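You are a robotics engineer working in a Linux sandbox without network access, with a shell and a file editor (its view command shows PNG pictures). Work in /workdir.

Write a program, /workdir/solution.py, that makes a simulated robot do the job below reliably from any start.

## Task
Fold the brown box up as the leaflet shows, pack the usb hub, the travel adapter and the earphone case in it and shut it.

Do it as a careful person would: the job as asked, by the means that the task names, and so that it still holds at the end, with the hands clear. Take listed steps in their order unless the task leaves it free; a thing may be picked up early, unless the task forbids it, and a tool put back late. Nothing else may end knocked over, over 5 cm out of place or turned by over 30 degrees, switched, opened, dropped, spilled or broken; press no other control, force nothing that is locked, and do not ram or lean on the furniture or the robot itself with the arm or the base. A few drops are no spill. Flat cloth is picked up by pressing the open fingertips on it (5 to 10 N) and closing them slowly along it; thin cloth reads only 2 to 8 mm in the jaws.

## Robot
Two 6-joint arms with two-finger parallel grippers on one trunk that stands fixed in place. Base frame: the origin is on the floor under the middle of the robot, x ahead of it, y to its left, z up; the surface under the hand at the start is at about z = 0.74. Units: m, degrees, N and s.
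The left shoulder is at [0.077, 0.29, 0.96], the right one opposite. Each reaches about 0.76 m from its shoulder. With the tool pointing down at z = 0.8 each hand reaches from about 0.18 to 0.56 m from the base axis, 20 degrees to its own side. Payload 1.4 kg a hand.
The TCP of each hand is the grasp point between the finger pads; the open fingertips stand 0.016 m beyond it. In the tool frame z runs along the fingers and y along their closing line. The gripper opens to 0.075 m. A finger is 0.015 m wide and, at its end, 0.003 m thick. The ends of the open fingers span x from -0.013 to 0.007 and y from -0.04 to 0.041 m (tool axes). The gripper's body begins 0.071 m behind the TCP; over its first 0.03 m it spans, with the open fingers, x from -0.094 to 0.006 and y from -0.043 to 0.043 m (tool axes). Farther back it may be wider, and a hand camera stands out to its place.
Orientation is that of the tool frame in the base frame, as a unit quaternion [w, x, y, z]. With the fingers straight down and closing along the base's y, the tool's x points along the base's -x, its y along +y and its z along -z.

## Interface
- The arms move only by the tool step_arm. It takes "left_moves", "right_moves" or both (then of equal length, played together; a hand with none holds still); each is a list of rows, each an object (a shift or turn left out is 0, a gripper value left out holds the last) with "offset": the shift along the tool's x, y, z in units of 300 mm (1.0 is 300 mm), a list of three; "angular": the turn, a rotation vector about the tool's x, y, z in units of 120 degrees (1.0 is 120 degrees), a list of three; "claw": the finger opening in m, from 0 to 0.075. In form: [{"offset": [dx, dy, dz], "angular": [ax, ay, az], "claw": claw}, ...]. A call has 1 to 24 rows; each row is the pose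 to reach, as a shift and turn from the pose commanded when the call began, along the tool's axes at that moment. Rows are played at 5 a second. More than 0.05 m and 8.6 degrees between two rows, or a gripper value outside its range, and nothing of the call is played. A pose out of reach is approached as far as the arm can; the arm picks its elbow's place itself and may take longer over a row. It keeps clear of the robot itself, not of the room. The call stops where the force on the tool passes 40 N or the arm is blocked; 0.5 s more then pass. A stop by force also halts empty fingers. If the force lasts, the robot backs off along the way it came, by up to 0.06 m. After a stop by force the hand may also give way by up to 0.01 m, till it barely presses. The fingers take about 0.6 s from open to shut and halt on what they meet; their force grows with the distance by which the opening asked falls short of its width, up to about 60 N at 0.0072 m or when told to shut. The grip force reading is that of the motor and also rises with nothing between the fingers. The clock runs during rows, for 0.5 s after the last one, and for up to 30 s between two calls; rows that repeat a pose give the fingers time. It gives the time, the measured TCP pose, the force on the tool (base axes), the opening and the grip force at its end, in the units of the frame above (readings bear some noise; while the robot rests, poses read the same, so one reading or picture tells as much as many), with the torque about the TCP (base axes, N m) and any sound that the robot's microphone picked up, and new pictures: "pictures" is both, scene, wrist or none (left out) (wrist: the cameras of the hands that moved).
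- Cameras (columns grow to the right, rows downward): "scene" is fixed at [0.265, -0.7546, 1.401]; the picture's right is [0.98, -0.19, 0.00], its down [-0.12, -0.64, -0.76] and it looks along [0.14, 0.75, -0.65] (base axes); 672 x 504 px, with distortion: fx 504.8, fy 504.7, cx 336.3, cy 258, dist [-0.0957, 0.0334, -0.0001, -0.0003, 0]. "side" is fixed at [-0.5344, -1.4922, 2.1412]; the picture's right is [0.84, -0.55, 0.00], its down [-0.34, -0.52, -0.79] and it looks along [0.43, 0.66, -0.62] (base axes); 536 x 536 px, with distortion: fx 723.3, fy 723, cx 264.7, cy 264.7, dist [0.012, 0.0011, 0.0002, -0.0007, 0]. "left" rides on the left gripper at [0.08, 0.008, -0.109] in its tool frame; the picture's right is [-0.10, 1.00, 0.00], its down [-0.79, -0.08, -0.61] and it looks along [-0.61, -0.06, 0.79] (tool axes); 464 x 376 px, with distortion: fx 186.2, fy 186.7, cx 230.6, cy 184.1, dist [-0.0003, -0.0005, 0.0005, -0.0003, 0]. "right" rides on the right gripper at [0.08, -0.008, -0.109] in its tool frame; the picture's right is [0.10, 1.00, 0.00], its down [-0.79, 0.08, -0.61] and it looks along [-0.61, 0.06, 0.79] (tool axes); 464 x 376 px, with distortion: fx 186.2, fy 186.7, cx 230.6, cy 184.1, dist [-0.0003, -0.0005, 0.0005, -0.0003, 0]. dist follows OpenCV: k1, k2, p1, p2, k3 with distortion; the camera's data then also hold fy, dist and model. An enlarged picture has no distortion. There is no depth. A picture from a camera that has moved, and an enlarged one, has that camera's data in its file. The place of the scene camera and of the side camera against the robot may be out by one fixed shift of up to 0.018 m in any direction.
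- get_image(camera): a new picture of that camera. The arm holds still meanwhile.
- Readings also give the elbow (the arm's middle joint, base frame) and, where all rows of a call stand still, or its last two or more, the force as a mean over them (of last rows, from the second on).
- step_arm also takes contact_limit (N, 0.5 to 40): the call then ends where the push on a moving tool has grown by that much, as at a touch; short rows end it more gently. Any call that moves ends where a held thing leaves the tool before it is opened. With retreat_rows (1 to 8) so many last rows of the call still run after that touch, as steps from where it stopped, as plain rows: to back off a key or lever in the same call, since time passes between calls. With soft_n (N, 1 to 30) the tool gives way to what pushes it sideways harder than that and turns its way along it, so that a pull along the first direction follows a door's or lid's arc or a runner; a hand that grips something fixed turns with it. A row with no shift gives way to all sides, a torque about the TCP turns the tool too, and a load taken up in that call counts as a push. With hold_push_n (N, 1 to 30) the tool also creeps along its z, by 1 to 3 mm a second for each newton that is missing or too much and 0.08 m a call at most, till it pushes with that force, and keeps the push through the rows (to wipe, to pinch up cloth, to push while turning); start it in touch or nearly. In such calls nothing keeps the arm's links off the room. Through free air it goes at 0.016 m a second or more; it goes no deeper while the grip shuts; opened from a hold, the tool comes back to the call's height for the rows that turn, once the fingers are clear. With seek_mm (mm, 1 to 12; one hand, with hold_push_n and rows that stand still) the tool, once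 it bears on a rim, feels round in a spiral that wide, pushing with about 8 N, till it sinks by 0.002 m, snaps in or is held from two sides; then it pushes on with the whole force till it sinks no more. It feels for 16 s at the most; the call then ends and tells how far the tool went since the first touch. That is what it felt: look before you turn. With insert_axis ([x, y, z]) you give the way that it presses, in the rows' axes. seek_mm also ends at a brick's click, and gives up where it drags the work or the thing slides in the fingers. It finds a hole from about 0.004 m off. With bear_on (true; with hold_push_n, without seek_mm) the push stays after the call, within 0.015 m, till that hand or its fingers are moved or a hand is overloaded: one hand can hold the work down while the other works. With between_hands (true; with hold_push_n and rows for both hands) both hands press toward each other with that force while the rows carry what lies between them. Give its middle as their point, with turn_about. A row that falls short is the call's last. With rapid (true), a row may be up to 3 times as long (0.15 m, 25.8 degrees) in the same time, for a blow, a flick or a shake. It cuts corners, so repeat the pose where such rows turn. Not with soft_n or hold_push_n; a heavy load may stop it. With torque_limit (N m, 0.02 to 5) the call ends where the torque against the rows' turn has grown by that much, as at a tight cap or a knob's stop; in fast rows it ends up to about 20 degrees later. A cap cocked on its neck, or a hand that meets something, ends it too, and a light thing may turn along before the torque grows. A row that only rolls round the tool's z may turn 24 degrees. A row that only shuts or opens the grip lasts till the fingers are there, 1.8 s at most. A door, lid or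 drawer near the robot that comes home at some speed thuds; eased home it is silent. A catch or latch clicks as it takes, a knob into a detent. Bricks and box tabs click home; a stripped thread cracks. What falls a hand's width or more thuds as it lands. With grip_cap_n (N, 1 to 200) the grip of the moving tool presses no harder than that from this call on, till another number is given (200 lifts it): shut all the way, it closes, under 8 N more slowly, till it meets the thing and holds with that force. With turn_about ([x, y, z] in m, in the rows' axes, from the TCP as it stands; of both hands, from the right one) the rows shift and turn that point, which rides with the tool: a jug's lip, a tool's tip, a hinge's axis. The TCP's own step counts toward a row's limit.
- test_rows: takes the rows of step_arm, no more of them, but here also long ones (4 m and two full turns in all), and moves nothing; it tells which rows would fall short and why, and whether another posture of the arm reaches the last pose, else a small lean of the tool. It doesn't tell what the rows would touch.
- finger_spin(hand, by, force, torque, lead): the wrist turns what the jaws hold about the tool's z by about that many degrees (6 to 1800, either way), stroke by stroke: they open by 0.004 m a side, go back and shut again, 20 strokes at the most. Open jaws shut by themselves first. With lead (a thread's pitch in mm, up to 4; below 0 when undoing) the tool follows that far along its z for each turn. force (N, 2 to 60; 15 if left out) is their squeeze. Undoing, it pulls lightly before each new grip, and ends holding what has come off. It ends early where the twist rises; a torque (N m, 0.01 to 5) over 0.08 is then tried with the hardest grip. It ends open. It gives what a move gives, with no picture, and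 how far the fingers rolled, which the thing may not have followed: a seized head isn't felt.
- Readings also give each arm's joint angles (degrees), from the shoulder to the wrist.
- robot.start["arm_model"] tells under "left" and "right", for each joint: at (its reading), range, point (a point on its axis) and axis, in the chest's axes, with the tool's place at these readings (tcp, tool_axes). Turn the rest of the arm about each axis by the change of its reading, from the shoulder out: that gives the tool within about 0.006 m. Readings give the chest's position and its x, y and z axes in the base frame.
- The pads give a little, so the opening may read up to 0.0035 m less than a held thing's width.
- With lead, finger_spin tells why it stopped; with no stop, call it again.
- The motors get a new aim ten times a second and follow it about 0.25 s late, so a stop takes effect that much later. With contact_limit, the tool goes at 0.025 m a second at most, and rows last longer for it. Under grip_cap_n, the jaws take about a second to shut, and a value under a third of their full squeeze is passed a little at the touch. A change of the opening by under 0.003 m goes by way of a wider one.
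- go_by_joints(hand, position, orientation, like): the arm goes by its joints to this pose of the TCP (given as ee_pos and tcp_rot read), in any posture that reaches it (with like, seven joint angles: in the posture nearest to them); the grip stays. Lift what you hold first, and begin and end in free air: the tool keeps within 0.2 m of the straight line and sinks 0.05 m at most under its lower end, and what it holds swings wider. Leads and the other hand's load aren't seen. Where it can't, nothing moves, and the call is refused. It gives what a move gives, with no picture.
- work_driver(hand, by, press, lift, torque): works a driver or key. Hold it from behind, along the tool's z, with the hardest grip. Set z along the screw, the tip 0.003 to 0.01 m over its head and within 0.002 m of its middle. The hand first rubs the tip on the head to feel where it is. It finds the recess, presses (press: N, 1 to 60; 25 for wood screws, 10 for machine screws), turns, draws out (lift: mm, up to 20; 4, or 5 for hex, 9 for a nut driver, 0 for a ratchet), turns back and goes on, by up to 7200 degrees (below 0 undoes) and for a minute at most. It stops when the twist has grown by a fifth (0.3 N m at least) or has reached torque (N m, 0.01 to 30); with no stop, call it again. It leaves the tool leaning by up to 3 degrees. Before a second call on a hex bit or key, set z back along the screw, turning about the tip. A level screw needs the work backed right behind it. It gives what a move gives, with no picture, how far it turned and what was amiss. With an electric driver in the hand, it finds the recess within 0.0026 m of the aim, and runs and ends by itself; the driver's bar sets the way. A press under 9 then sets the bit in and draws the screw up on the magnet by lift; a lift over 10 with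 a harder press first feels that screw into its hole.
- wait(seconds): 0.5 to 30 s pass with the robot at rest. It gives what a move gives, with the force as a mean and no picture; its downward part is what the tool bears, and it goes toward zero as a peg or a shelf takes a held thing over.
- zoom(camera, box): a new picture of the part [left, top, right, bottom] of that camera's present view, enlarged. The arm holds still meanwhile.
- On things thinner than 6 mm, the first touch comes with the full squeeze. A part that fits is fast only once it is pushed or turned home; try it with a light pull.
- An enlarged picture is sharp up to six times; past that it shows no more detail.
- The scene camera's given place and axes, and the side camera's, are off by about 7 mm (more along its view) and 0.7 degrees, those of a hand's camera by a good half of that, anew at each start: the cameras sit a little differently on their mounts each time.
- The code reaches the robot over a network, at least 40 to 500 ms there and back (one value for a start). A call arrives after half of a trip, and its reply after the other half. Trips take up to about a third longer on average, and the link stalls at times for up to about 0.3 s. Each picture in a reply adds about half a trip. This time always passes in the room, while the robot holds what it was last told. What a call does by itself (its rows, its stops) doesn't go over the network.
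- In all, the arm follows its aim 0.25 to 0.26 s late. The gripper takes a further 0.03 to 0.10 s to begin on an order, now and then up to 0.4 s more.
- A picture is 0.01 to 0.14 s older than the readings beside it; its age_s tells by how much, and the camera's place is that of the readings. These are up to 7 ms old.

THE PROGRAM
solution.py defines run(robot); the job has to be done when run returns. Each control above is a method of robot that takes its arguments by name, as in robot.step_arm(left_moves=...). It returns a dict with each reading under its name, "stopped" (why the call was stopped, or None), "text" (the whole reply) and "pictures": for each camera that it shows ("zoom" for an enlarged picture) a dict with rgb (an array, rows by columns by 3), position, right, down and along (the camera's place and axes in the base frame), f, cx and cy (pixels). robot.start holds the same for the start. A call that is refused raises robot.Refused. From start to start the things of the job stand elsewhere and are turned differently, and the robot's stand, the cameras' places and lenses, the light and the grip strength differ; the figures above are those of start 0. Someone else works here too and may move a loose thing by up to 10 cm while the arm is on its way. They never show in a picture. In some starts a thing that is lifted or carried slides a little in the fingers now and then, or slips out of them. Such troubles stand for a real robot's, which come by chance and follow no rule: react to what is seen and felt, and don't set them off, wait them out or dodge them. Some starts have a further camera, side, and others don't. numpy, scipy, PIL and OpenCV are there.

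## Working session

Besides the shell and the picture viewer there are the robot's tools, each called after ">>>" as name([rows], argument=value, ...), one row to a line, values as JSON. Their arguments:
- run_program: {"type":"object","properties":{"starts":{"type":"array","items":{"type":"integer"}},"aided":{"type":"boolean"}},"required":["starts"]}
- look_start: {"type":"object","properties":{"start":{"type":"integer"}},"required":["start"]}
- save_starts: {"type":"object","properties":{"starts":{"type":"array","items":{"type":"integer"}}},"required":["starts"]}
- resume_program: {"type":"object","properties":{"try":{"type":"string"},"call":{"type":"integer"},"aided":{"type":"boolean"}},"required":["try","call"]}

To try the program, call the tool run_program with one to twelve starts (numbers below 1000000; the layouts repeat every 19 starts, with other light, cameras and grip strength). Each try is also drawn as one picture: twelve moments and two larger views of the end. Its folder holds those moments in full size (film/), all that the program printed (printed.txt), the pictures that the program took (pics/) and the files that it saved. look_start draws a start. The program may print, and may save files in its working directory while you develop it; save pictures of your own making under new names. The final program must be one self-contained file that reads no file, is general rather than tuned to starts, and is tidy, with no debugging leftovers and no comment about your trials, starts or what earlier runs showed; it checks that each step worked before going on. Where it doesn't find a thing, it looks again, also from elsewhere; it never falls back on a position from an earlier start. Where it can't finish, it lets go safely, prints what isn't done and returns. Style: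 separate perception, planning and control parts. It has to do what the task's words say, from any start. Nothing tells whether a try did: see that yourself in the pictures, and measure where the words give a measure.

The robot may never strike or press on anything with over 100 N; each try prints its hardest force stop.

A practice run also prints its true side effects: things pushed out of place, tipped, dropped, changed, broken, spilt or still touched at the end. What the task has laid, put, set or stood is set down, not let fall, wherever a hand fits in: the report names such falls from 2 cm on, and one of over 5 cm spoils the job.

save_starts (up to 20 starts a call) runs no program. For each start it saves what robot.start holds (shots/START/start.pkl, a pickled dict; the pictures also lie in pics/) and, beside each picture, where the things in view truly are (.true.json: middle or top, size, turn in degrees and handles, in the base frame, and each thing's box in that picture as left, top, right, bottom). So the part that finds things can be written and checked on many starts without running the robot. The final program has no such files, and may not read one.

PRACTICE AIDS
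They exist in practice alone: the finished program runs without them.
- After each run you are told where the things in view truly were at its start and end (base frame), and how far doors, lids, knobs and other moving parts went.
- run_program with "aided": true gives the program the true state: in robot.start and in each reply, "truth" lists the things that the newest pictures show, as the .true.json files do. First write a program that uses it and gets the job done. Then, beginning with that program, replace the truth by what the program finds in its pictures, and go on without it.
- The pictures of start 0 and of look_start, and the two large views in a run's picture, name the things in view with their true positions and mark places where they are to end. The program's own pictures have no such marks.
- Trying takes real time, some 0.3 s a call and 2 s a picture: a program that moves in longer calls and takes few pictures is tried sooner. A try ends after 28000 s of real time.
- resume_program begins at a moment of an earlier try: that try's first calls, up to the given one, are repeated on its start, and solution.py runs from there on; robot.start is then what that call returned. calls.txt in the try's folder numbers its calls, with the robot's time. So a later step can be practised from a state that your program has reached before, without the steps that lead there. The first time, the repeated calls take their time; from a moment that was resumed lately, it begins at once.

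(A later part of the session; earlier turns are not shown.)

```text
truly, parts that move: brown box right lid wing turns from 90 (shut) to 0 (open) degrees: 0 at the start, 0 to 152.3 on the way, 89 at the end; brown box lid flap turns from 90 (shut) to 0 (open) degrees: -0 at the start, -0 to 113.3 on the way, 88.6 at the end; brown box lid turns from 90 (shut) to 0 (open) degrees: -0 at the start, -0.6 to 91.7 on the way, 91.7 at the end; brown box right back ear turns from 90 (shut) to 0 (open) degrees: 0 at the start, -30.4 to 158.6 on the way, 90.6 at the end; brown box right side turns from 90 (shut) to 0 (open) degrees: 0 at the start, 0 to 147.4 on the way, 89.4 at the end; brown box right front ear turns from 90 (shut) to 0 (open) degrees: -0 at the start, -30.4 to 147.8 on the way, 89.6 at the end; brown box back wall turns from 90 (shut) to 0 (open) degrees: 0 at the start, -1.6 to 90.5 on the way, 90 at the end; brown box front wall turns from 90 (shut) to 0 (open) degrees: -0 at the start, -0.3 to 90.6 on the way, 89.6 at the end
ok 934

start 4: the program ran to its end; ended at 2738 s after 1199 calls; force stops 1, the hardest at 40 N; side effects: none; picture: runs/098_start4/film.png
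truly, at the start (base frame, m): brown box middle [0.392, 0.022, 0.741], turned -174.0 degrees; usb hub middle [0.598, 0.122, 0.749], turned 83.0 degrees; brown box inside top [0.392, 0.02, 0.743], turned -174.0 degrees; travel adapter middle [0.613, -0.211, 0.754], turned 64.0 degrees; earphone case middle [0.594, -0.066, 0.752], turned -91.0 degrees; brown box right back ear middle [0.298, -0.101, 0.741], turned to 0.0 degrees (shut 90.0, open 0.0); brown box right lid wing middle [0.32, -0.21, 0.741], turned to 0.0 degrees (shut 90.0, open 0.0); brown box right front ear middle [0.273, 0.122, 0.741], turned to -0.0 degrees (shut 90.0, open 0.0); brown box back wall middle [0.405, -0.09, 0.741], turned to -0.0 degrees (shut 90.0, open 0.0); brown box lid middle [0.416, -0.196, 0.741], turned to 0.0 degrees (shut 90.0, open 0.0); brown box right side middle [0.286, 0.01, 0.741], turned to -0.0 degrees (shut 90.0, open 0.0); brown box front wall middle [0.38, 0.133, 0.741], turned to -0.0 degrees (shut 90.0, open 0.0); brown box wall top middle [0.377, 0.162, 0.741], turned to -0.0 degrees (shut 90.0, open 0.0); brown box inner wall middle [0.373, 0.19, 0.741], turned to -0.0 degrees (shut 90.0, open 0.0); brown box lid flap middle [0.428, -0.298, 0.741], turned to 0.0 degrees (shut 90.0, open 0.0); brown box left lid wing middle [0.513, -0.189, 0.741], turned to 0.0 degrees (shut 90.0, open 0.0)
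truly, at the end (base frame, m): brown box middle [0.407, 0.046, 0.741], turned -179.0 degrees; usb hub middle [0.403, 0.013, 0.752], turned -178.0 degrees; brown box inside top [0.407, 0.044, 0.743], turned -179.0 degrees; travel adapter middle [0.436, 0.075, 0.757], turned 1.0 degrees; earphone case middle [0.369, 0.073, 0.755], turned 1.0 degrees; brown box wall top middle [0.405, 0.13, 0.793], turned to 78.2 degrees (shut 90.0, open 0.0); brown box right front ear middle [0.353, 0.128, 0.767], turned to 89.6 degrees (shut 90.0, open 0.0); brown box front wall middle [0.405, 0.133, 0.767], turned to 89.6 degrees (shut 90.0, open 0.0); brown box inner wall middle [0.405, 0.126, 0.769], turned to 100.8 degrees (shut 90.0, open 0.0); lattice grid middle [0.412, -0.445, 0.749], turned 0.0 degrees; brown box lid flap middle [0.405, 0.122, 0.765], turned to 87.9 degrees (shut 90.0, open 0.0); brown box left front ear middle [0.457, 0.131, 0.767], turned to 89.6 degrees (shut 90.0, open 0.0); brown box right side middle [0.325, 0.044, 0.767], turned to 89.5 degrees (shut 90.0, open 0.0); brown box right lid wing middle [0.33, 0.042, 0.769], turned to 89.7 degrees (shut 90.0, open 0.0); brown box lid middle [0.407, 0.041, 0.789], turned to 92.3 degrees (shut 90.0, open 0.0); brown box right back ear middle [0.355, -0.038, 0.767], turned to 89.6 degrees (shut 90.0, open 0.0)
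truly, parts that move: brown box right back ear turns from 90 (shut) to 0 (open) degrees: 0 at the start, -29.3 to 157.1 on the way, 89.6 at the end; brown box right lid wing turns from 90 (shut) to 0 (open) degrees: 0 at the start, 0 to 158.1 on the way, 89.7 at the end; brown box right front ear turns from 90 (shut) to 0 (open) degrees: -0 at the start, -29.3 to 150.9 on the way, 89.6 at the end; brown box back wall turns from 90 (shut) to 0 (open) degrees: -0 at the start, -1.9 to 90.5 on the way, 90 at the end; brown box lid turns from 90 (shut) to 0 (open) degrees: 0 at the start, -0.9 to 92.3 on the way, 92.3 at the end; brown box right side turns from 90 (shut) to 0 (open) degrees: -0 at the start, -0 to 147.2 on the way, 89.5 at the end; brown box front wall turns from 90 (shut) to 0 (open) degrees: -0 at the start, -0.3 to 90.6 on the way, 89.6 at the end; brown box wall top turns from 90 (shut) to 0 (open) degrees: -0 at the start, -0 to 81 on the way, 78.2 at the end
ok 1199

start 5: the program ran to its end; ended at 1483 s after 855 calls; force stops 0; side effects: none; picture: runs/098_start5/film.png
truly, at the start (base frame, m): brown box middle [0.342, -0.063, 0.741], turned -152.0 degrees; usb hub middle [0.523, 0.181, 0.749], turned -92.0 degrees; brown box inside top [0.342, -0.064, 0.743], turned -152.0 degrees; travel adapter middle [0.542, 0.03, 0.754], turned -122.0 degrees; earphone case middle [0.532, -0.227, 0.755], turned -67.0 degrees; brown box back wall middle [0.394, -0.162, 0.741], turned to -0.0 degrees (shut 90.0, open 0.0); brown box inner wall middle [0.262, 0.087, 0.741], turned to 0.0 degrees (shut 90.0, open 0.0); brown box wall top middle [0.275, 0.062, 0.741], turned to -0.0 degrees (shut 90.0, open 0.0); brown box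 front wall middle [0.289, 0.037, 0.741], turned to -0.0 degrees (shut 90.0, open 0.0); brown box left front ear middle [0.383, 0.087, 0.741], turned to 0.0 degrees (shut 90.0, open 0.0); brown box right back ear middle [0.299, -0.211, 0.742], turned to 0.0 degrees (shut 90.0, open 0.0); brown box right side middle [0.247, -0.113, 0.742], turned to -0.0 degrees (shut 90.0, open 0.0); brown box lid middle [0.444, -0.256, 0.741], turned to 0.0 degrees (shut 90.0, open 0.0); brown box left back ear middle [0.488, -0.111, 0.741], turned to 0.0 degrees (shut 90.0, open 0.0); brown box right lid wing middle [0.361, -0.304, 0.741], turned to 0.0 degrees (shut 90.0, open 0.0); brown box right front ear middle [0.194, -0.013, 0.742], turned to -0.0 degrees (shut 90.0, open 0.0)
truly, at the end (base frame, m): brown box middle [0.401, 0.046, 0.742], turned 179.0 degrees; usb hub middle [0.494, 0.335, 0.749], turned -180.0 degrees; brown box inside top [0.401, 0.044, 0.743], turned 179.0 degrees; travel adapter middle [0.365, 0.332, 0.754], turned -2.0 degrees; earphone case middle [0.271, 0.369, 0.752], turned -81.0 degrees; brown box lid flap middle [0.397, -0.276, 0.742], turned to 0.4 degrees (shut 90.0, open 0.0); brown box wall top middle [0.402, 0.163, 0.785], turned to 42.4 degrees (shut 90.0, open 0.0); brown box inner wall middle [0.402, 0.138, 0.794], turned to 72.2 degrees (shut 90.0, open 0.0); brown box right lid wing middle [0.301, -0.176, 0.742], turned to 0.4 degrees (shut 90.0, open 0.0); brown box right front ear middle [0.348, 0.132, 0.768], turned to 85.3 degrees (shut 90.0, open 0.0); brown box front wall middle [0.402, 0.148, 0.762], turned to 52.2 degrees (shut 90.0, open 0.0); brown box lid middle [0.398, -0.174, 0.741], turned to 0.0 degrees (shut 90.0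, open 0.0); lattice grid middle [0.362, -0.495, 0.749], turned 0.0 degrees; brown box left front ear middle [0.457, 0.131, 0.77], turned to 84.3 degrees (shut 90.0, open 0.0); brown box left lid wing middle [0.495, -0.178, 0.742], turned to 0.2 degrees (shut 90.0, open 0.0); brown box right side middle [0.318, 0.047, 0.767], turned to 87.3 degrees (shut 90.0, open 0.0)
truly, parts that move: brown box back wall turns from 90 (shut) to 0 (open) degrees: -0 at the start, -1.5 to 0.6 on the way, -0 at the end; brown box inner wall turns from 90 (shut) to 0 (open) degrees: 0 at the start, 0 to 125.2 on the way, 72.2 at the end; brown box wall top turns from 90 (shut) to 0 (open) degrees: -0 at the start, -0 to 74.6 on the way, 42.4 at the end; brown box front wall turns from 90 (shut) to 0 (open) degrees: -0 at the start, -0.2 to 90.6 on the way, 52.2 at the end; brown box left front ear turns from 90 (shut) to 0 (open) degrees: 0 at the start, -14.9 to 145.3 on the way, 84.3 at the end; brown box right back ear turns from 90 (shut) to 0 (open) degrees: 0 at the start, -27.9 to 157.1 on the way, 89.1 at the end; brown box right side turns from 90 (shut) to 0 (open) degrees: -0 at the start, -0 to 146.5 on the way, 87.3 at the end; brown box lid turns from 90 (shut) to 0 (open) degrees: 0 at the start, -0.5 to 0.4 on the way, 0 at the end
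FAILED lock the front wall Trouble("the tabs haven't clicked")

start 6: the program ran to its end; ended at 1433 s after 670 calls; force stops 1, the hardest at 40 N; side effects: none; picture: runs/098_start6/film.png
truly, at the start (base frame, m): brown box middle [0.304, 0.0, 0.741], turned -157.0 degrees; usb hub middle [0.51, 0.148, 0.749], turned 61.0 degrees; brown box inside top [0.304, -0.001, 0.743], turned -157.0 degrees; travel adapter middle [0.516, 0.047, 0.754], turned 24.0 degrees; earphone case middle [0.594, -0.173, 0.752], turned 66.0 degrees; brown box left front ear middle [0.359, 0.145, 0.741], turned to -0.0 degrees (shut 90.0, open 0.0); brown box back wall middle [0.347, -0.103, 0.741], turned to -0.0 degrees (shut 90.0, open 0.0); brown box right back ear middle [0.248, -0.144, 0.741], turned to 0.0 degrees (shut 90.0, open 0.0); brown box lid middle [0.388, -0.202, 0.741], turned to 0.0 degrees (shut 90.0, open 0.0); brown box wall top middle [0.249, 0.13, 0.741], turned to -0.0 degrees (shut 90.0, open 0.0); brown box front wall middle [0.26, 0.104, 0.741], turned to -0.0 degrees (shut 90.0, open 0.0); brown box right lid wing middle [0.3, -0.242, 0.741], turned to 0.0 degrees (shut 90.0, open 0.0); brown box inner wall middle [0.238, 0.157, 0.741], turned to 0.0 degrees (shut 90.0, open 0.0); brown box right side middle [0.205, -0.041, 0.741], turned to -0.0 degrees (shut 90.0, open 0.0); brown box left side middle [0.402, 0.042, 0.741], turned to -0.0 degrees (shut 90.0, open 0.0); brown box left back ear middle [0.445, -0.061, 0.741], turned to 0.0 degrees (shut 90.0, open 0.0)
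truly, at the end (base frame, m): brown box middle [0.39, 0.034, 0.741], turned -180.0 degrees; usb hub middle [0.496, 0.334, 0.749], turned 0.0 degrees; brown box inside top [0.39, 0.033, 0.743], turned -180.0 degrees; travel adapter middle [0.357, 0.333, 0.754], turned 1.0 degrees; earphone case middle [0.483, 0.423, 0.752], turned 1.0 degrees; brown box lid flap middle [0.393, -0.287, 0.742], turned to 0.1 degrees (shut 90.0, open 0.0); brown box inner wall middle [0.389, 0.166, 0.783], turned to 41.4 degrees (shut 90.0, open 0.0); brown box right lid wing middle [0.295, -0.189, 0.742], turned to 0.2 degrees (shut 90.0, open 0.0); brown box wall top middle [0.389, 0.172, 0.756], turned to 54.5 degrees (shut 90.0, open 0.0); brown box lid middle [0.392, -0.185, 0.742], turned to -0.2 degrees (shut 90.0, open 0.0); lattice grid middle [0.362, -0.445, 0.749], turned 0.0 degrees; brown box right front ear middle [0.336, 0.119, 0.768], turned to 85.7 degrees (shut 90.0, open 0.0); brown box front wall middle [0.389, 0.146, 0.747], turned to 12.3 degrees (shut 90.0, open 0.0); brown box left front ear middle [0.445, 0.121, 0.77], turned to 84.4 degrees (shut 90.0, open 0.0); brown box left lid wing middle [0.489, -0.187, 0.742], turned to 0.1 degrees (shut 90.0, open 0.0); brown box right back ear middle [0.337, -0.049, 0.768], turned to 91.1 degrees (shut 90.0, open 0.0)
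truly, parts that move: brown box left front ear turns from 90 (shut) to 0 (open) degrees: -0 at the start, -13.7 to 145.1 on the way, 84.4 at the end; brown box back wall turns from 90 (shut) to 0 (open) degrees: -0 at the start, -1.9 to 0.9 on the way, 0.1 at the end; brown box right back ear turns from 90 (shut) to 0 (open) degrees: 0 at the start, -27.4 to 157.5 on the way, 91.1 at the end; brown box lid turns from 90 (shut) to 0 (open) degrees: 0 at the start, -0.3 to 0.1 on the way, -0.2 at the end; brown box wall top turns from 90 (shut) to 0 (open) degrees: -0 at the start, -0 to 97.1 on the way, 54.5 at the end; brown box front wall turns from 90 (shut) to 0 (open) degrees: -0 at the start, -0.2 to 90.8 on the way, 12.3 at the end; brown box right lid wing turns from 90 (shut) to 0 (open) degrees: 0 at the start, 0 to 0.2 on the way, 0.2 at the end; brown box inner wall turns from 90 (shut) to 0 (open) degrees: 0 at the start, 0 to 77.2 on the way, 41.4 at the end
FAILED lock the front wall Trouble("the front wall isn't rolled in")

start 7: the program ran to its end; ended at 1278 s after 623 calls; force stops 1, the hardest at 40 N; side effects: none; picture: runs/098_start7/film.png
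truly, at the start (base frame, m): brown box middle [0.366, 0.018, 0.741], turned 166.0 degrees; usb hub middle [0.527, 0.242, 0.749], turned 126.0 degrees; brown box inside top [0.365, 0.016, 0.743], turned 166.0 degrees; travel adapter middle [0.53, -0.091, 0.754], turned -51.0 degrees; earphone case middle [0.533, -0.241, 0.752], turned -70.0 degrees; brown box back wall middle [0.338, -0.091, 0.741], turned to -0.0 degrees (shut 90.0, open 0.0); brown box lid middle [0.311, -0.195, 0.741], turned to 0.0 degrees (shut 90.0, open 0.0); brown box right back ear middle [0.235, -0.064, 0.741], turned to 0.0 degrees (shut 90.0, open 0.0); brown box right lid wing middle [0.217, -0.174, 0.741], turned to 0.0 degrees (shut 90.0, open 0.0); brown box right front ear middle [0.29, 0.153, 0.741], turned to -0.0 degrees (shut 90.0, open 0.0); brown box left back ear middle [0.442, -0.117, 0.741], turned to 0.0 degrees (shut 90.0, open 0.0); brown box left lid wing middle [0.404, -0.222, 0.741], turned to 0.0 degrees (shut 90.0, open 0.0); brown box front wall middle [0.394, 0.127, 0.741], turned to -0.0 degrees (shut 90.0, open 0.0); brown box wall top middle [0.401, 0.155, 0.741], turned to -0.0 degrees (shut 90.0, open 0.0); brown box right side middle [0.262, 0.044, 0.741], turned to -0.0 degrees (shut 90.0, open 0.0); brown box inner wall middle [0.408, 0.182, 0.741], turned to -0.0 degrees (shut 90.0, open 0.0)
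truly, at the end (base frame, m): brown box middle [0.392, 0.05, 0.741], turned -178.0 degrees; usb hub middle [0.491, 0.336, 0.749], turned -180.0 degrees; brown box inside top [0.392, 0.049, 0.743], turned -178.0 degrees; travel adapter middle [0.376, 0.325, 0.754], turned 1.0 degrees; earphone case middle [0.275, 0.358, 0.752], turned 82.0 degrees; brown box inner wall middle [0.387, 0.161, 0.796], turned to 36.9 degrees (shut 90.0, open 0.0); brown box lid flap middle [0.405, -0.271, 0.742], turned to 0.1 degrees (shut 90.0, open 0.0); brown box wall top middle [0.387, 0.178, 0.774], turned to 60.0 degrees (shut 90.0, open 0.0); brown box right lid wing middle [0.305, -0.176, 0.742], turned to 0.3 degrees (shut 90.0, open 0.0); brown box right front ear middle [0.335, 0.134, 0.768], turned to 85.5 degrees (shut 90.0, open 0.0); brown box front wall middle [0.387, 0.158, 0.756], turned to 35.3 degrees (shut 90.0, open 0.0); brown box lid middle [0.401, -0.169, 0.742], turned to -0.2 degrees (shut 90.0, open 0.0); brown box left front ear middle [0.442, 0.137, 0.768], turned to 87.9 degrees (shut 90.0, open 0.0); lattice grid middle [0.362, -0.495, 0.749], turned 0.0 degrees; brown box left lid wing middle [0.498, -0.168, 0.742], turned to 0.1 degrees (shut 90.0, open 0.0); brown box right side middle [0.31, 0.047, 0.767], turned to 88.6 degrees (shut 90.0, open 0.0)
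truly, parts that move: brown box back wall turns from 90 (shut) to 0 (open) degrees: -0 at the start, -0.1 to 0.3 on the way, 0.1 at the end; brown box lid turns from 90 (shut) to 0 (open) degrees: 0 at the start, -0.3 to 0.1 on the way, -0.2 at the end; brown box right back ear turns from 90 (shut) to 0 (open) degrees: 0 at the start, -32.2 to 157.1 on the way, 91.2 at the end; brown box right lid wing turns from 90 (shut) to 0 (open) degrees: 0 at the start, 0 to 0.4 on the way, 0.3 at the end; brown box right front ear turns from 90 (shut) to 0 (open) degrees: -0 at the start, -32.3 to 147.7 on the way, 85.5 at the end; brown box left back ear turns from 90 (shut) to 0 (open) degrees: 0 at the start, -25.8 to 156.2 on the way, 90.8 at the end; brown box left lid wing turns from 90 (shut) to 0 (open) degrees: 0 at the start, 0 to 0.1 on the way, 0.1 at the end; brown box front wall turns from 90 (shut) to 0 (open) degrees: -0 at the start, -0.2 to 90.6 on the way, 35.3 at the end
FAILED lock the front wall Trouble("the front wall isn't rolled in")

start 9: the program ran to its end; ended at 1727 s after 886 calls; force stops 0; side effects: none; picture: runs/098_start9/film.png
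truly, at the start (base frame, m): brown box middle [0.309, 0.004, 0.741], turned 147.0 degrees; usb hub middle [0.525, 0.104, 0.749], turned -177.0 degrees; brown box inside top [0.308, 0.003, 0.743], turned 147.0 degrees; travel adapter middle [0.509, -0.044, 0.754], turned 167.0 degrees; earphone case middle [0.454, -0.265, 0.752], turned 38.0 degrees; brown box left back ear middle [0.337, -0.148, 0.741], turned to 0.0 degrees (shut 90.0, open 0.0); brown box right front ear middle [0.281, 0.157, 0.741], turned to -0.0 degrees (shut 90.0, open 0.0); brown box front wall middle [0.371, 0.098, 0.741], turned to -0.0 degrees (shut 90.0, open 0.0); brown box wall top middle [0.387, 0.122, 0.741], turned to -0.0 degrees (shut 90.0, open 0.0); brown box inner wall middle [0.402, 0.146, 0.741], turned to -0.0 degrees (shut 90.0, open 0.0); brown box right side middle [0.22, 0.063, 0.741], turned to -0.0 degrees (shut 90.0, open 0.0); brown box left side middle [0.399, -0.055, 0.741], turned to -0.0 degrees (shut 90.0, open 0.0); brown box left lid wing middle [0.268, -0.235, 0.741], turned to 0.0 degrees (shut 90.0, open 0.0); brown box back wall middle [0.248, -0.09, 0.741], turned to -0.0 degrees (shut 90.0, open 0.0); brown box lid middle [0.189, -0.179, 0.741], turned to -0.0 degrees (shut 90.0, open 0.0); brown box left front ear middle [0.46, 0.039, 0.741], turned to -0.0 degrees (shut 90.0, open 0.0)
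truly, at the end (base frame, m): brown box middle [0.389, 0.059, 0.741], turned -178.0 degrees; usb hub middle [0.388, 0.022, 0.752], turned -178.0 degrees; brown box inside top [0.39, 0.057, 0.743], turned -178.0 degrees; travel adapter middle [0.423, 0.096, 0.757], turned 92.0 degrees; brown box wall top middle [0.387, 0.142, 0.793], turned to 78.7 degrees (shut 90.0, open 0.0); brown box right front ear middle [0.334, 0.14, 0.767], turned to 89.6 degrees (shut 90.0, open 0.0); brown box front wall middle [0.387, 0.146, 0.767], turned to 89.6 degrees (shut 90.0, open 0.0); brown box inner wall middle [0.387, 0.139, 0.769], turned to 100.4 degrees (shut 90.0, open 0.0); brown box lid flap middle [0.387, 0.134, 0.765], turned to 85.2 degrees (shut 90.0, open 0.0); brown box left front ear middle [0.439, 0.144, 0.767], turned to 89.6 degrees (shut 90.0, open 0.0); lattice grid middle [0.362, -0.495, 0.749], turned 0.0 degrees; brown box right side middle [0.308, 0.056, 0.767], turned to 89.7 degrees (shut 90.0, open 0.0); brown box right lid wing middle [0.313, 0.052, 0.769], turned to 89.6 degrees (shut 90.0, open 0.0); brown box lid middle [0.39, 0.052, 0.789], turned to 94.6 degrees (shut 90.0, open 0.0); brown box right back ear middle [0.339, -0.026, 0.767], turned to 89.8 degrees (shut 90.0, open 0.0); brown box back wall middle [0.392, -0.029, 0.767], turned to 87.7 degrees (shut 90.0, open 0.0)
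truly, parts that move: brown box left back ear turns from 90 (shut) to 0 (open) degrees: 0 at the start, -22.4 to 155.9 on the way, 90.1 at the end; brown box right front ear turns from 90 (shut) to 0 (open) degrees: -0 at the start, -37 to 149.3 on the way, 89.6 at the end; brown box front wall turns from 90 (shut) to 0 (open) degrees: -0 at the start, -0.2 to 90.6 on the way, 89.6 at the end; brown box wall top turns from 90 (shut) to 0 (open) degrees: -0 at the start, -0 to 80.7 on the way, 78.7 at the end; brown box inner wall turns from 90 (shut) to 0 (open) degrees: -0 at the start, -0 to 130.6 on the way, 100.4 at the end; brown box right side turns from 90 (shut) to 0 (open) degrees: -0 at the start, -0 to 149 on the way, 89.7 at the end; brown box left side turns from 90 (shut) to 0 (open) degrees: -0 at the start, -0 to 144.3 on the way, 89.7 at the end; brown box left lid wing turns from 90 (shut) to 0 (open) degrees: 0 at the start, 0 to 154.5 on the way, 89.5 at the end
ok 886

start 10: the program ran to its end; ended at 1547 s after 802 calls; force stops 0; side effects: none; picture: runs/098_start10/film.png
truly, at the start (base frame, m): brown box middle [0.4, 0.048, 0.741], turned -162.0 degrees; usb hub middle [0.598, 0.205, 0.749], turned 95.0 degrees; brown box inside top [0.401, 0.046, 0.743], turned -162.0 degrees; travel adapter middle [0.577, 0.111, 0.754], turned 100.0 degrees; earphone case middle [0.59, -0.058, 0.754], turned -165.0 degrees; brown box inner wall middle [0.349, 0.21, 0.742], turned to -0.0 degrees (shut 90.0, open 0.0); brown box wall top middle [0.357, 0.182, 0.742], turned to -0.0 degrees (shut 90.0, open 0.0); brown box right side middle [0.298, 0.015, 0.741], turned to 0.0 degrees (shut 90.0, open 0.0); brown box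 right back ear middle [0.333, -0.091, 0.741], turned to 0.0 degrees (shut 90.0, open 0.0); brown box front wall middle [0.366, 0.155, 0.742], turned to -0.0 degrees (shut 90.0, open 0.0); brown box right front ear middle [0.264, 0.122, 0.741], turned to -0.0 degrees (shut 90.0, open 0.0); brown box left front ear middle [0.468, 0.188, 0.741], turned to 0.0 degrees (shut 90.0, open 0.0); brown box back wall middle [0.435, -0.059, 0.741], turned to -0.0 degrees (shut 90.0, open 0.0); brown box right lid wing middle [0.376, -0.193, 0.741], turned to 0.0 degrees (shut 90.0, open 0.0); brown box lid middle [0.467, -0.161, 0.741], turned to 0.0 degrees (shut 90.0, open 0.0); brown box left side middle [0.502, 0.081, 0.741], turned to -0.0 degrees (shut 90.0, open 0.0)
truly, at the end (base frame, m): brown box middle [0.388, 0.045, 0.742], turned -178.0 degrees; usb hub middle [0.462, 0.456, 0.749], turned -158.0 degrees; brown box inside top [0.388, 0.043, 0.743], turned -178.0 degrees; travel adapter middle [0.577, 0.111, 0.754], turned 100.0 degrees; earphone case middle [0.488, 0.348, 0.752], turned 166.0 degrees; brown box lid flap middle [0.399, -0.276, 0.742], turned to 0.3 degrees (shut 90.0, open 0.0); brown box wall top middle [0.384, 0.163, 0.785], turned to 39.5 degrees (shut 90.0, open 0.0); brown box right lid wing middle [0.299, -0.181, 0.742], turned to 0.2 degrees (shut 90.0, open 0.0); brown box inner wall middle [0.385, 0.138, 0.794], turned to 75.2 degrees (shut 90.0, open 0.0); lattice grid middle [0.412, -0.395, 0.749], turned 0.0 degrees; brown box right front ear middle [0.331, 0.128, 0.769], turned to 86.6 degrees (shut 90.0, open 0.0); brown box front wall middle [0.384, 0.147, 0.762], turned to 52.2 degrees (shut 90.0, open 0.0); brown box lid middle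 [0.396, -0.174, 0.741], turned to 0.0 degrees (shut 90.0, open 0.0); brown box left front ear middle [0.439, 0.133, 0.769], turned to 84.0 degrees (shut 90.0, open 0.0); brown box left lid wing middle [0.493, -0.174, 0.742], turned to 0.1 degrees (shut 90.0, open 0.0); brown box right back ear middle [0.337, -0.041, 0.769], turned to 89.1 degrees (shut 90.0, open 0.0)
truly, parts that move: brown box inner wall turns from 90 (shut) to 0 (open) degrees: -0 at the start, -0 to 130.2 on the way, 75.2 at the end; brown box wall top turns from 90 (shut) to 0 (open) degrees: -0 at the start, -0 to 69.8 on the way, 39.5 at the end; brown box right side turns from 90 (shut) to 0 (open) degrees: 0 at the start, 0 to 145.6 on the way, 86.5 at the end; brown box right back ear turns from 90 (shut) to 0 (open) degrees: 0 at the start, -25.7 to 155 on the way, 89.1 at the end; brown box front wall turns from 90 (shut) to 0 (open) degrees: -0 at the start, -0.2 to 90.6 on the way, 52.2 at the end; brown box right front ear turns from 90 (shut) to 0 (open) degrees: -0 at the start, -25.8 to 149.4 on the way, 86.6 at the end; brown box left front ear turns from 90 (shut) to 0 (open) degrees: 0 at the start, -19.1 to 142.3 on the way, 84 at the end; brown box back wall turns from 90 (shut) to 0 (open) degrees: -0 at the start, -2.9 to 0.5 on the way, -0 at the end
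FAILED lock the front wall Trouble("the tabs haven't clicked")

start 12: the program ran to its end; ended at 1637 s after 889 calls; force stops 0; side effects: none; picture: runs/098_start12/film.png
truly, at the start (base frame, m): brown box middle [0.355, 0.055, 0.741], turned 169.0 degrees; usb hub middle [0.532, 0.189, 0.749], turned 80.0 degrees; brown box inside top [0.355, 0.054, 0.743], turned 169.0 degrees; travel adapter middle [0.547, -0.201, 0.754], turned -66.0 degrees; earphone case middle [0.515, 0.053, 0.754], turned -49.0 degrees; brown box front wall middle [0.377, 0.166, 0.741], turned to 0.0 degrees (shut 90.0, open 0.0); brown box back wall middle [0.334, -0.055, 0.741], turned to -0.0 degrees (shut 90.0, open 0.0); brown box wall top middle [0.383, 0.194, 0.741], turned to 0.0 degrees (shut 90.0, open 0.0); brown box inner wall middle [0.388, 0.222, 0.741], turned to 0.0 degrees (shut 90.0, open 0.0); brown box lid middle [0.313, -0.16, 0.741], turned to -0.0 degrees (shut 90.0, open 0.0); brown box right front ear middle [0.272, 0.186, 0.741], turned to 0.0 degrees (shut 90.0, open 0.0); brown box right back ear middle [0.229, -0.034, 0.741], turned to 0.0 degrees (shut 90.0, open 0.0); brown box left back ear middle [0.439, -0.075, 0.742], turned to 0.0 degrees (shut 90.0, open 0.0); brown box right lid wing middle [0.218, -0.144, 0.741], turned to 0.0 degrees (shut 90.0, open 0.0); brown box left lid wing middle [0.408, -0.182, 0.741], turned to 0.0 degrees (shut 90.0, open 0.0); brown box left front ear middle [0.482, 0.145, 0.742], turned to 0.0 degrees (shut 90.0, open 0.0)
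truly, at the end (base frame, m): brown box middle [0.399, 0.039, 0.741], turned -176.0 degrees; usb hub middle [0.494, 0.334, 0.749], turned 0.0 degrees; brown box inside top [0.399, 0.038, 0.743], turned -176.0 degrees; travel adapter middle [0.27, 0.377, 0.754], turned 78.0 degrees; earphone case middle [0.359, 0.334, 0.752], turned 0.0 degrees; brown box wall top middle [0.392, 0.157, 0.785], turned to 39.6 degrees (shut 90.0, open 0.0); brown box right lid wing middle [0.317, -0.189, 0.742], turned to 0.1 degrees (shut 90.0, open 0.0); brown box lid flap middle [0.42, -0.282, 0.742], turned to 0.4 degrees (shut 90.0, open 0.0); brown box inner wall middle [0.393, 0.132, 0.794], turned to 75.3 degrees (shut 90.0, open 0.0); brown box right front ear middle [0.342, 0.12, 0.767], turned to 87.5 degrees (shut 90.0, open 0.0); brown box front wall middle [0.393, 0.141, 0.762], turned to 52.2 degrees (shut 90.0, open 0.0); brown box lid middle [0.413, -0.18, 0.742], turned to -0.0 degrees (shut 90.0, open 0.0); lattice grid middle [0.362, -0.495, 0.749], turned 0.0 degrees; brown box left front ear middle [0.448, 0.128, 0.769], turned to 84.7 degrees (shut 90.0, open 0.0); brown box left lid wing middle [0.51, -0.177, 0.742], turned to 0.1 degrees (shut 90.0, open 0.0); brown box right back ear middle [0.352, -0.047, 0.767], turned to 90.8 degrees (shut 90.0, open 0.0)
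truly, parts that move: brown box front wall turns from 90 (shut) to 0 (open) degrees: 0 at the start, -0.2 to 90.6 on the way, 52.2 at the end; brown box back wall turns from 90 (shut) to 0 (open) degrees: -0 at the start, -2.7 to 0.5 on the way, 0 at the end; brown box wall top turns from 90 (shut) to 0 (open) degrees: 0 at the start, 0 to 71.6 on the way, 39.6 at the end; brown box inner wall turns from 90 (shut) to 0 (open) degrees: 0 at the start, 0 to 133.2 on the way, 75.3 at the end; brown box lid turns from 90 (shut) to 0 (open) degrees: -0 at the start, -0.4 to 0.1 on the way, -0 at the end; brown box right front ear turns from 90 (shut) to 0 (open) degrees: 0 at the start, -53.2 to 149.5 on the way, 87.5 at the end; brown box right back ear turns from 90 (shut) to 0 (open) degrees: 0 at the start, -53.2 to 157.7 on the way, 90.8 at the end; brown box left back ear turns from 90 (shut) to 0 (open) degrees: 0 at the start, -22.1 to 155.6 on the way, 89.5 at the end
FAILED lock the front wall Trouble("the tabs haven't clicked")

start 13: the program ran to its end; ended at 1726 s after 880 calls; force stops 1, the hardest at 40 N; side effects: none; picture: runs/098_start13/film.png
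truly, at the start (base frame, m): brown box middle [0.303, 0.1, 0.741], turned -158.0 degrees; usb hub middle [0.482, 0.266, 0.749], turned 13.0 degrees; brown box inside top [0.304, 0.099, 0.743], turned -158.0 degrees; travel adapter middle [0.514, 0.019, 0.754], turned -86.0 degrees; earphone case middle [0.524, -0.258, 0.752], turned 42.0 degrees; brown box right back ear middle [0.246, -0.043, 0.741], turned to 0.0 degrees (shut 90.0, open 0.0); brown box front wall middle [0.261, 0.204, 0.741], turned to -0.0 degrees (shut 90.0, open 0.0); brown box wall top middle [0.25, 0.231, 0.741], turned to -0.0 degrees (shut 90.0, open 0.0); brown box right lid wing middle [0.297, -0.142, 0.741], turned to 0.0 degrees (shut 90.0, open 0.0); brown box inner wall middle [0.239, 0.257, 0.741], turned to -0.0 degrees (shut 90.0, open 0.0); brown box left front ear middle [0.359, 0.245, 0.741], turned to -0.0 degrees (shut 90.0, open 0.0); brown box left side middle [0.402, 0.141, 0.741], turned to -0.0 degrees (shut 90.0, open 0.0); brown box back wall middle [0.345, -0.004, 0.741], turned to -0.0 degrees (shut 90.0, open 0.0); brown box right front ear middle [0.161, 0.164, 0.741], turned to -0.0 degrees (shut 90.0, open 0.0); brown box lid middle [0.386, -0.103, 0.741], turned to 0.0 degrees (shut 90.0, open 0.0); brown box right side middle [0.204, 0.06, 0.741], turned to -0.0 degrees (shut 90.0, open 0.0)
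truly, at the end (base frame, m): brown box middle [0.401, 0.04, 0.741], turned -180.0 degrees; usb hub middle [0.401, 0.001, 0.752], turned 1.0 degrees; brown box inside top [0.401, 0.038, 0.743], turned -180.0 degrees; travel adapter middle [0.433, 0.061, 0.757], turned -91.0 degrees; earphone case middle [0.372, 0.063, 0.755], turned -1.0 degrees; brown box wall top middle [0.4, 0.123, 0.793], turned to 78.4 degrees (shut 90.0, open 0.0); brown box front wall middle [0.4, 0.126, 0.767], turned to 89.6 degrees (shut 90.0, open 0.0); brown box inner wall middle [0.4, 0.119, 0.769], turned to 100.7 degrees (shut 90.0, open 0.0); brown box lid flap middle [0.4, 0.115, 0.767], turned to 85.8 degrees (shut 90.0, open 0.0); lattice grid middle [0.362, -0.495, 0.749], turned 0.0 degrees; brown box left front ear middle [0.453, 0.123, 0.767], turned to 89.6 degrees (shut 90.0, open 0.0); brown box right side middle [0.319, 0.04, 0.767], turned to 89.6 degrees (shut 90.0, open 0.0); brown box right lid wing middle [0.323, 0.035, 0.77], turned to 88.3 degrees (shut 90.0, open 0.0); brown box right back ear middle [0.348, -0.044, 0.767], turned to 90.0 degrees (shut 90.0, open 0.0); brown box lid middle [0.401, 0.033, 0.79], turned to 94.0 degrees (shut 90.0, open 0.0); brown box back wall middle [0.401, -0.048, 0.767], turned to 87.7 degrees (shut 90.0, open 0.0)
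truly, parts that move: brown box right back ear turns from 90 (shut) to 0 (open) degrees: 0 at the start, -22.4 to 157.7 on the way, 90 at the end; brown box front wall turns from 90 (shut) to 0 (open) degrees: -0 at the start, -0.2 to 92.1 on the way, 89.6 at the end; brown box wall top turns from 90 (shut) to 0 (open) degrees: -0 at the start, -0 to 86 on the way, 78.4 at the end; brown box right lid wing turns from 90 (shut) to 0 (open) degrees: 0 at the start, 0 to 156.6 on the way, 88.3 at the end; brown box inner wall turns from 90 (shut) to 0 (open) degrees: -0 at the start, -0 to 134.6 on the way, 100.7 at the end; brown box left front ear turns from 90 (shut) to 0 (open) degrees: -0 at the start, -18.2 to 145.1 on the way, 89.6 at the end; brown box left side turns from 90 (shut) to 0 (open) degrees: -0 at the start, -0 to 142.8 on the way, 89.6 at the end; brown box back wall turns from 90 (shut) to 0 (open) degrees: -0 at the start, -2.2 to 90.5 on the way, 87.7 at the end
ok 880

start 14: the program ran to its end; ended at 1261 s after 629 calls; force stops 1, the hardest at 40 N; side effects: none; picture: runs/098_start14/film.png
truly, at the start (base frame, m): brown box middle [0.381, 0.022, 0.742], turned -162.0 degrees; usb hub middle [0.549, -0.068, 0.752], turned 108.0 degrees; brown box inside top [0.381, 0.02, 0.743], turned -162.0 degrees; travel adapter middle [0.558, -0.278, 0.756], turned -99.0 degrees; earphone case middle [0.489, -0.25, 0.755], turned 83.0 degrees; lattice grid middle [0.362, -0.545, 0.749], turned 0.0 degrees; brown box right front ear middle [0.244, 0.095, 0.742], turned to -0.0 degrees (shut 90.0, open 0.0); brown box right side middle [0.279, -0.012, 0.742], turned to -0.0 degrees (shut 90.0, open 0.0); brown box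 front wall middle [0.345, 0.128, 0.742], turned to -0.0 degrees (shut 90.0, open 0.0); brown box wall top middle [0.336, 0.156, 0.742], turned to -0.0 degrees (shut 90.0, open 0.0); brown box inner wall middle [0.327, 0.183, 0.742], turned to -0.0 degrees (shut 90.0, open 0.0); brown box right back ear middle [0.315, -0.118, 0.741], turned to 0.0 degrees (shut 90.0, open 0.0); brown box left front ear middle [0.447, 0.163, 0.741], turned to 0.0 degrees (shut 90.0, open 0.0); brown box left side middle [0.482, 0.056, 0.741], turned to -0.0 degrees (shut 90.0, open 0.0); brown box back wall middle [0.416, -0.085, 0.741], turned to -0.0 degrees (shut 90.0, open 0.0); brown box right lid wing middle [0.359, -0.22, 0.741], turned to 0.0 degrees (shut 90.0, open 0.0)
truly, at the end (base frame, m): brown box middle [0.394, 0.013, 0.741], turned -179.0 degrees; usb hub middle [0.515, 0.304, 0.749], turned -179.0 degrees; brown box inside top [0.394, 0.012, 0.743], turned -179.0 degrees; travel adapter middle [0.389, 0.303, 0.754], turned 1.0 degrees; earphone case middle [0.276, 0.324, 0.752], turned -78.0 degrees; brown box lid flap middle [0.397, -0.308, 0.742], turned to 0.1 degrees (shut 90.0, open 0.0); brown box right lid wing middle [0.299, -0.21, 0.742], turned to 0.2 degrees (shut 90.0, open 0.0); brown box inner wall middle [0.393, 0.132, 0.794], turned to 65.1 degrees (shut 90.0, open 0.0); brown box lid middle [0.396, -0.206, 0.742], turned to -0.1 degrees (shut 90.0, open 0.0); brown box wall top middle [0.393, 0.146, 0.77], turned to 30.9 degrees (shut 90.0, open 0.0); brown box right front ear middle [0.34, 0.098, 0.769], turned to 86.3 degrees (shut 90.0, open 0.0); brown box front wall middle [0.393, 0.122, 0.754], turned to 30.3 degrees (shut 90.0, open 0.0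); brown box left lid wing middle [0.493, -0.208, 0.742], turned to 0.2 degrees (shut 90.0, open 0.0); brown box right back ear middle [0.34, -0.07, 0.769], turned to 90.4 degrees (shut 90.0, open 0.0); brown box left front ear middle [0.449, 0.1, 0.77], turned to 84.9 degrees (shut 90.0, open 0.0); brown box back wall middle [0.395, -0.099, 0.742], turned to 0.1 degrees (shut 90.0, open 0.0)
truly, parts that move: brown box right front ear turns from 90 (shut) to 0 (open) degrees: -0 at the start, -31.8 to 148.6 on the way, 86.3 at the end; brown box right side turns from 90 (shut) to 0 (open) degrees: -0 at the start, -0 to 147.8 on the way, 86.7 at the end; brown box front wall turns from 90 (shut) to 0 (open) degrees: -0 at the start, -0.2 to 90.7 on the way, 30.3 at the end; brown box wall top turns from 90 (shut) to 0 (open) degrees: -0 at the start, -0 to 97.2 on the way, 30.9 at the end; brown box inner wall turns from 90 (shut) to 0 (open) degrees: -0 at the start, -0 to 113.1 on the way, 65.1 at the end; brown box right back ear turns from 90 (shut) to 0 (open) degrees: 0 at the start, -31.7 to 156.6 on the way, 90.4 at the end; brown box left front ear turns from 90 (shut) to 0 (open) degrees: 0 at the start, -14.5 to 146.3 on the way, 84.9 at the end; brown box left side turns from 90 (shut) to 0 (open) degrees: -0 at the start, -0 to 141.6 on the way, 83.7 at the end
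FAILED lock the front wall Trouble("the front wall isn't rolled in")
```

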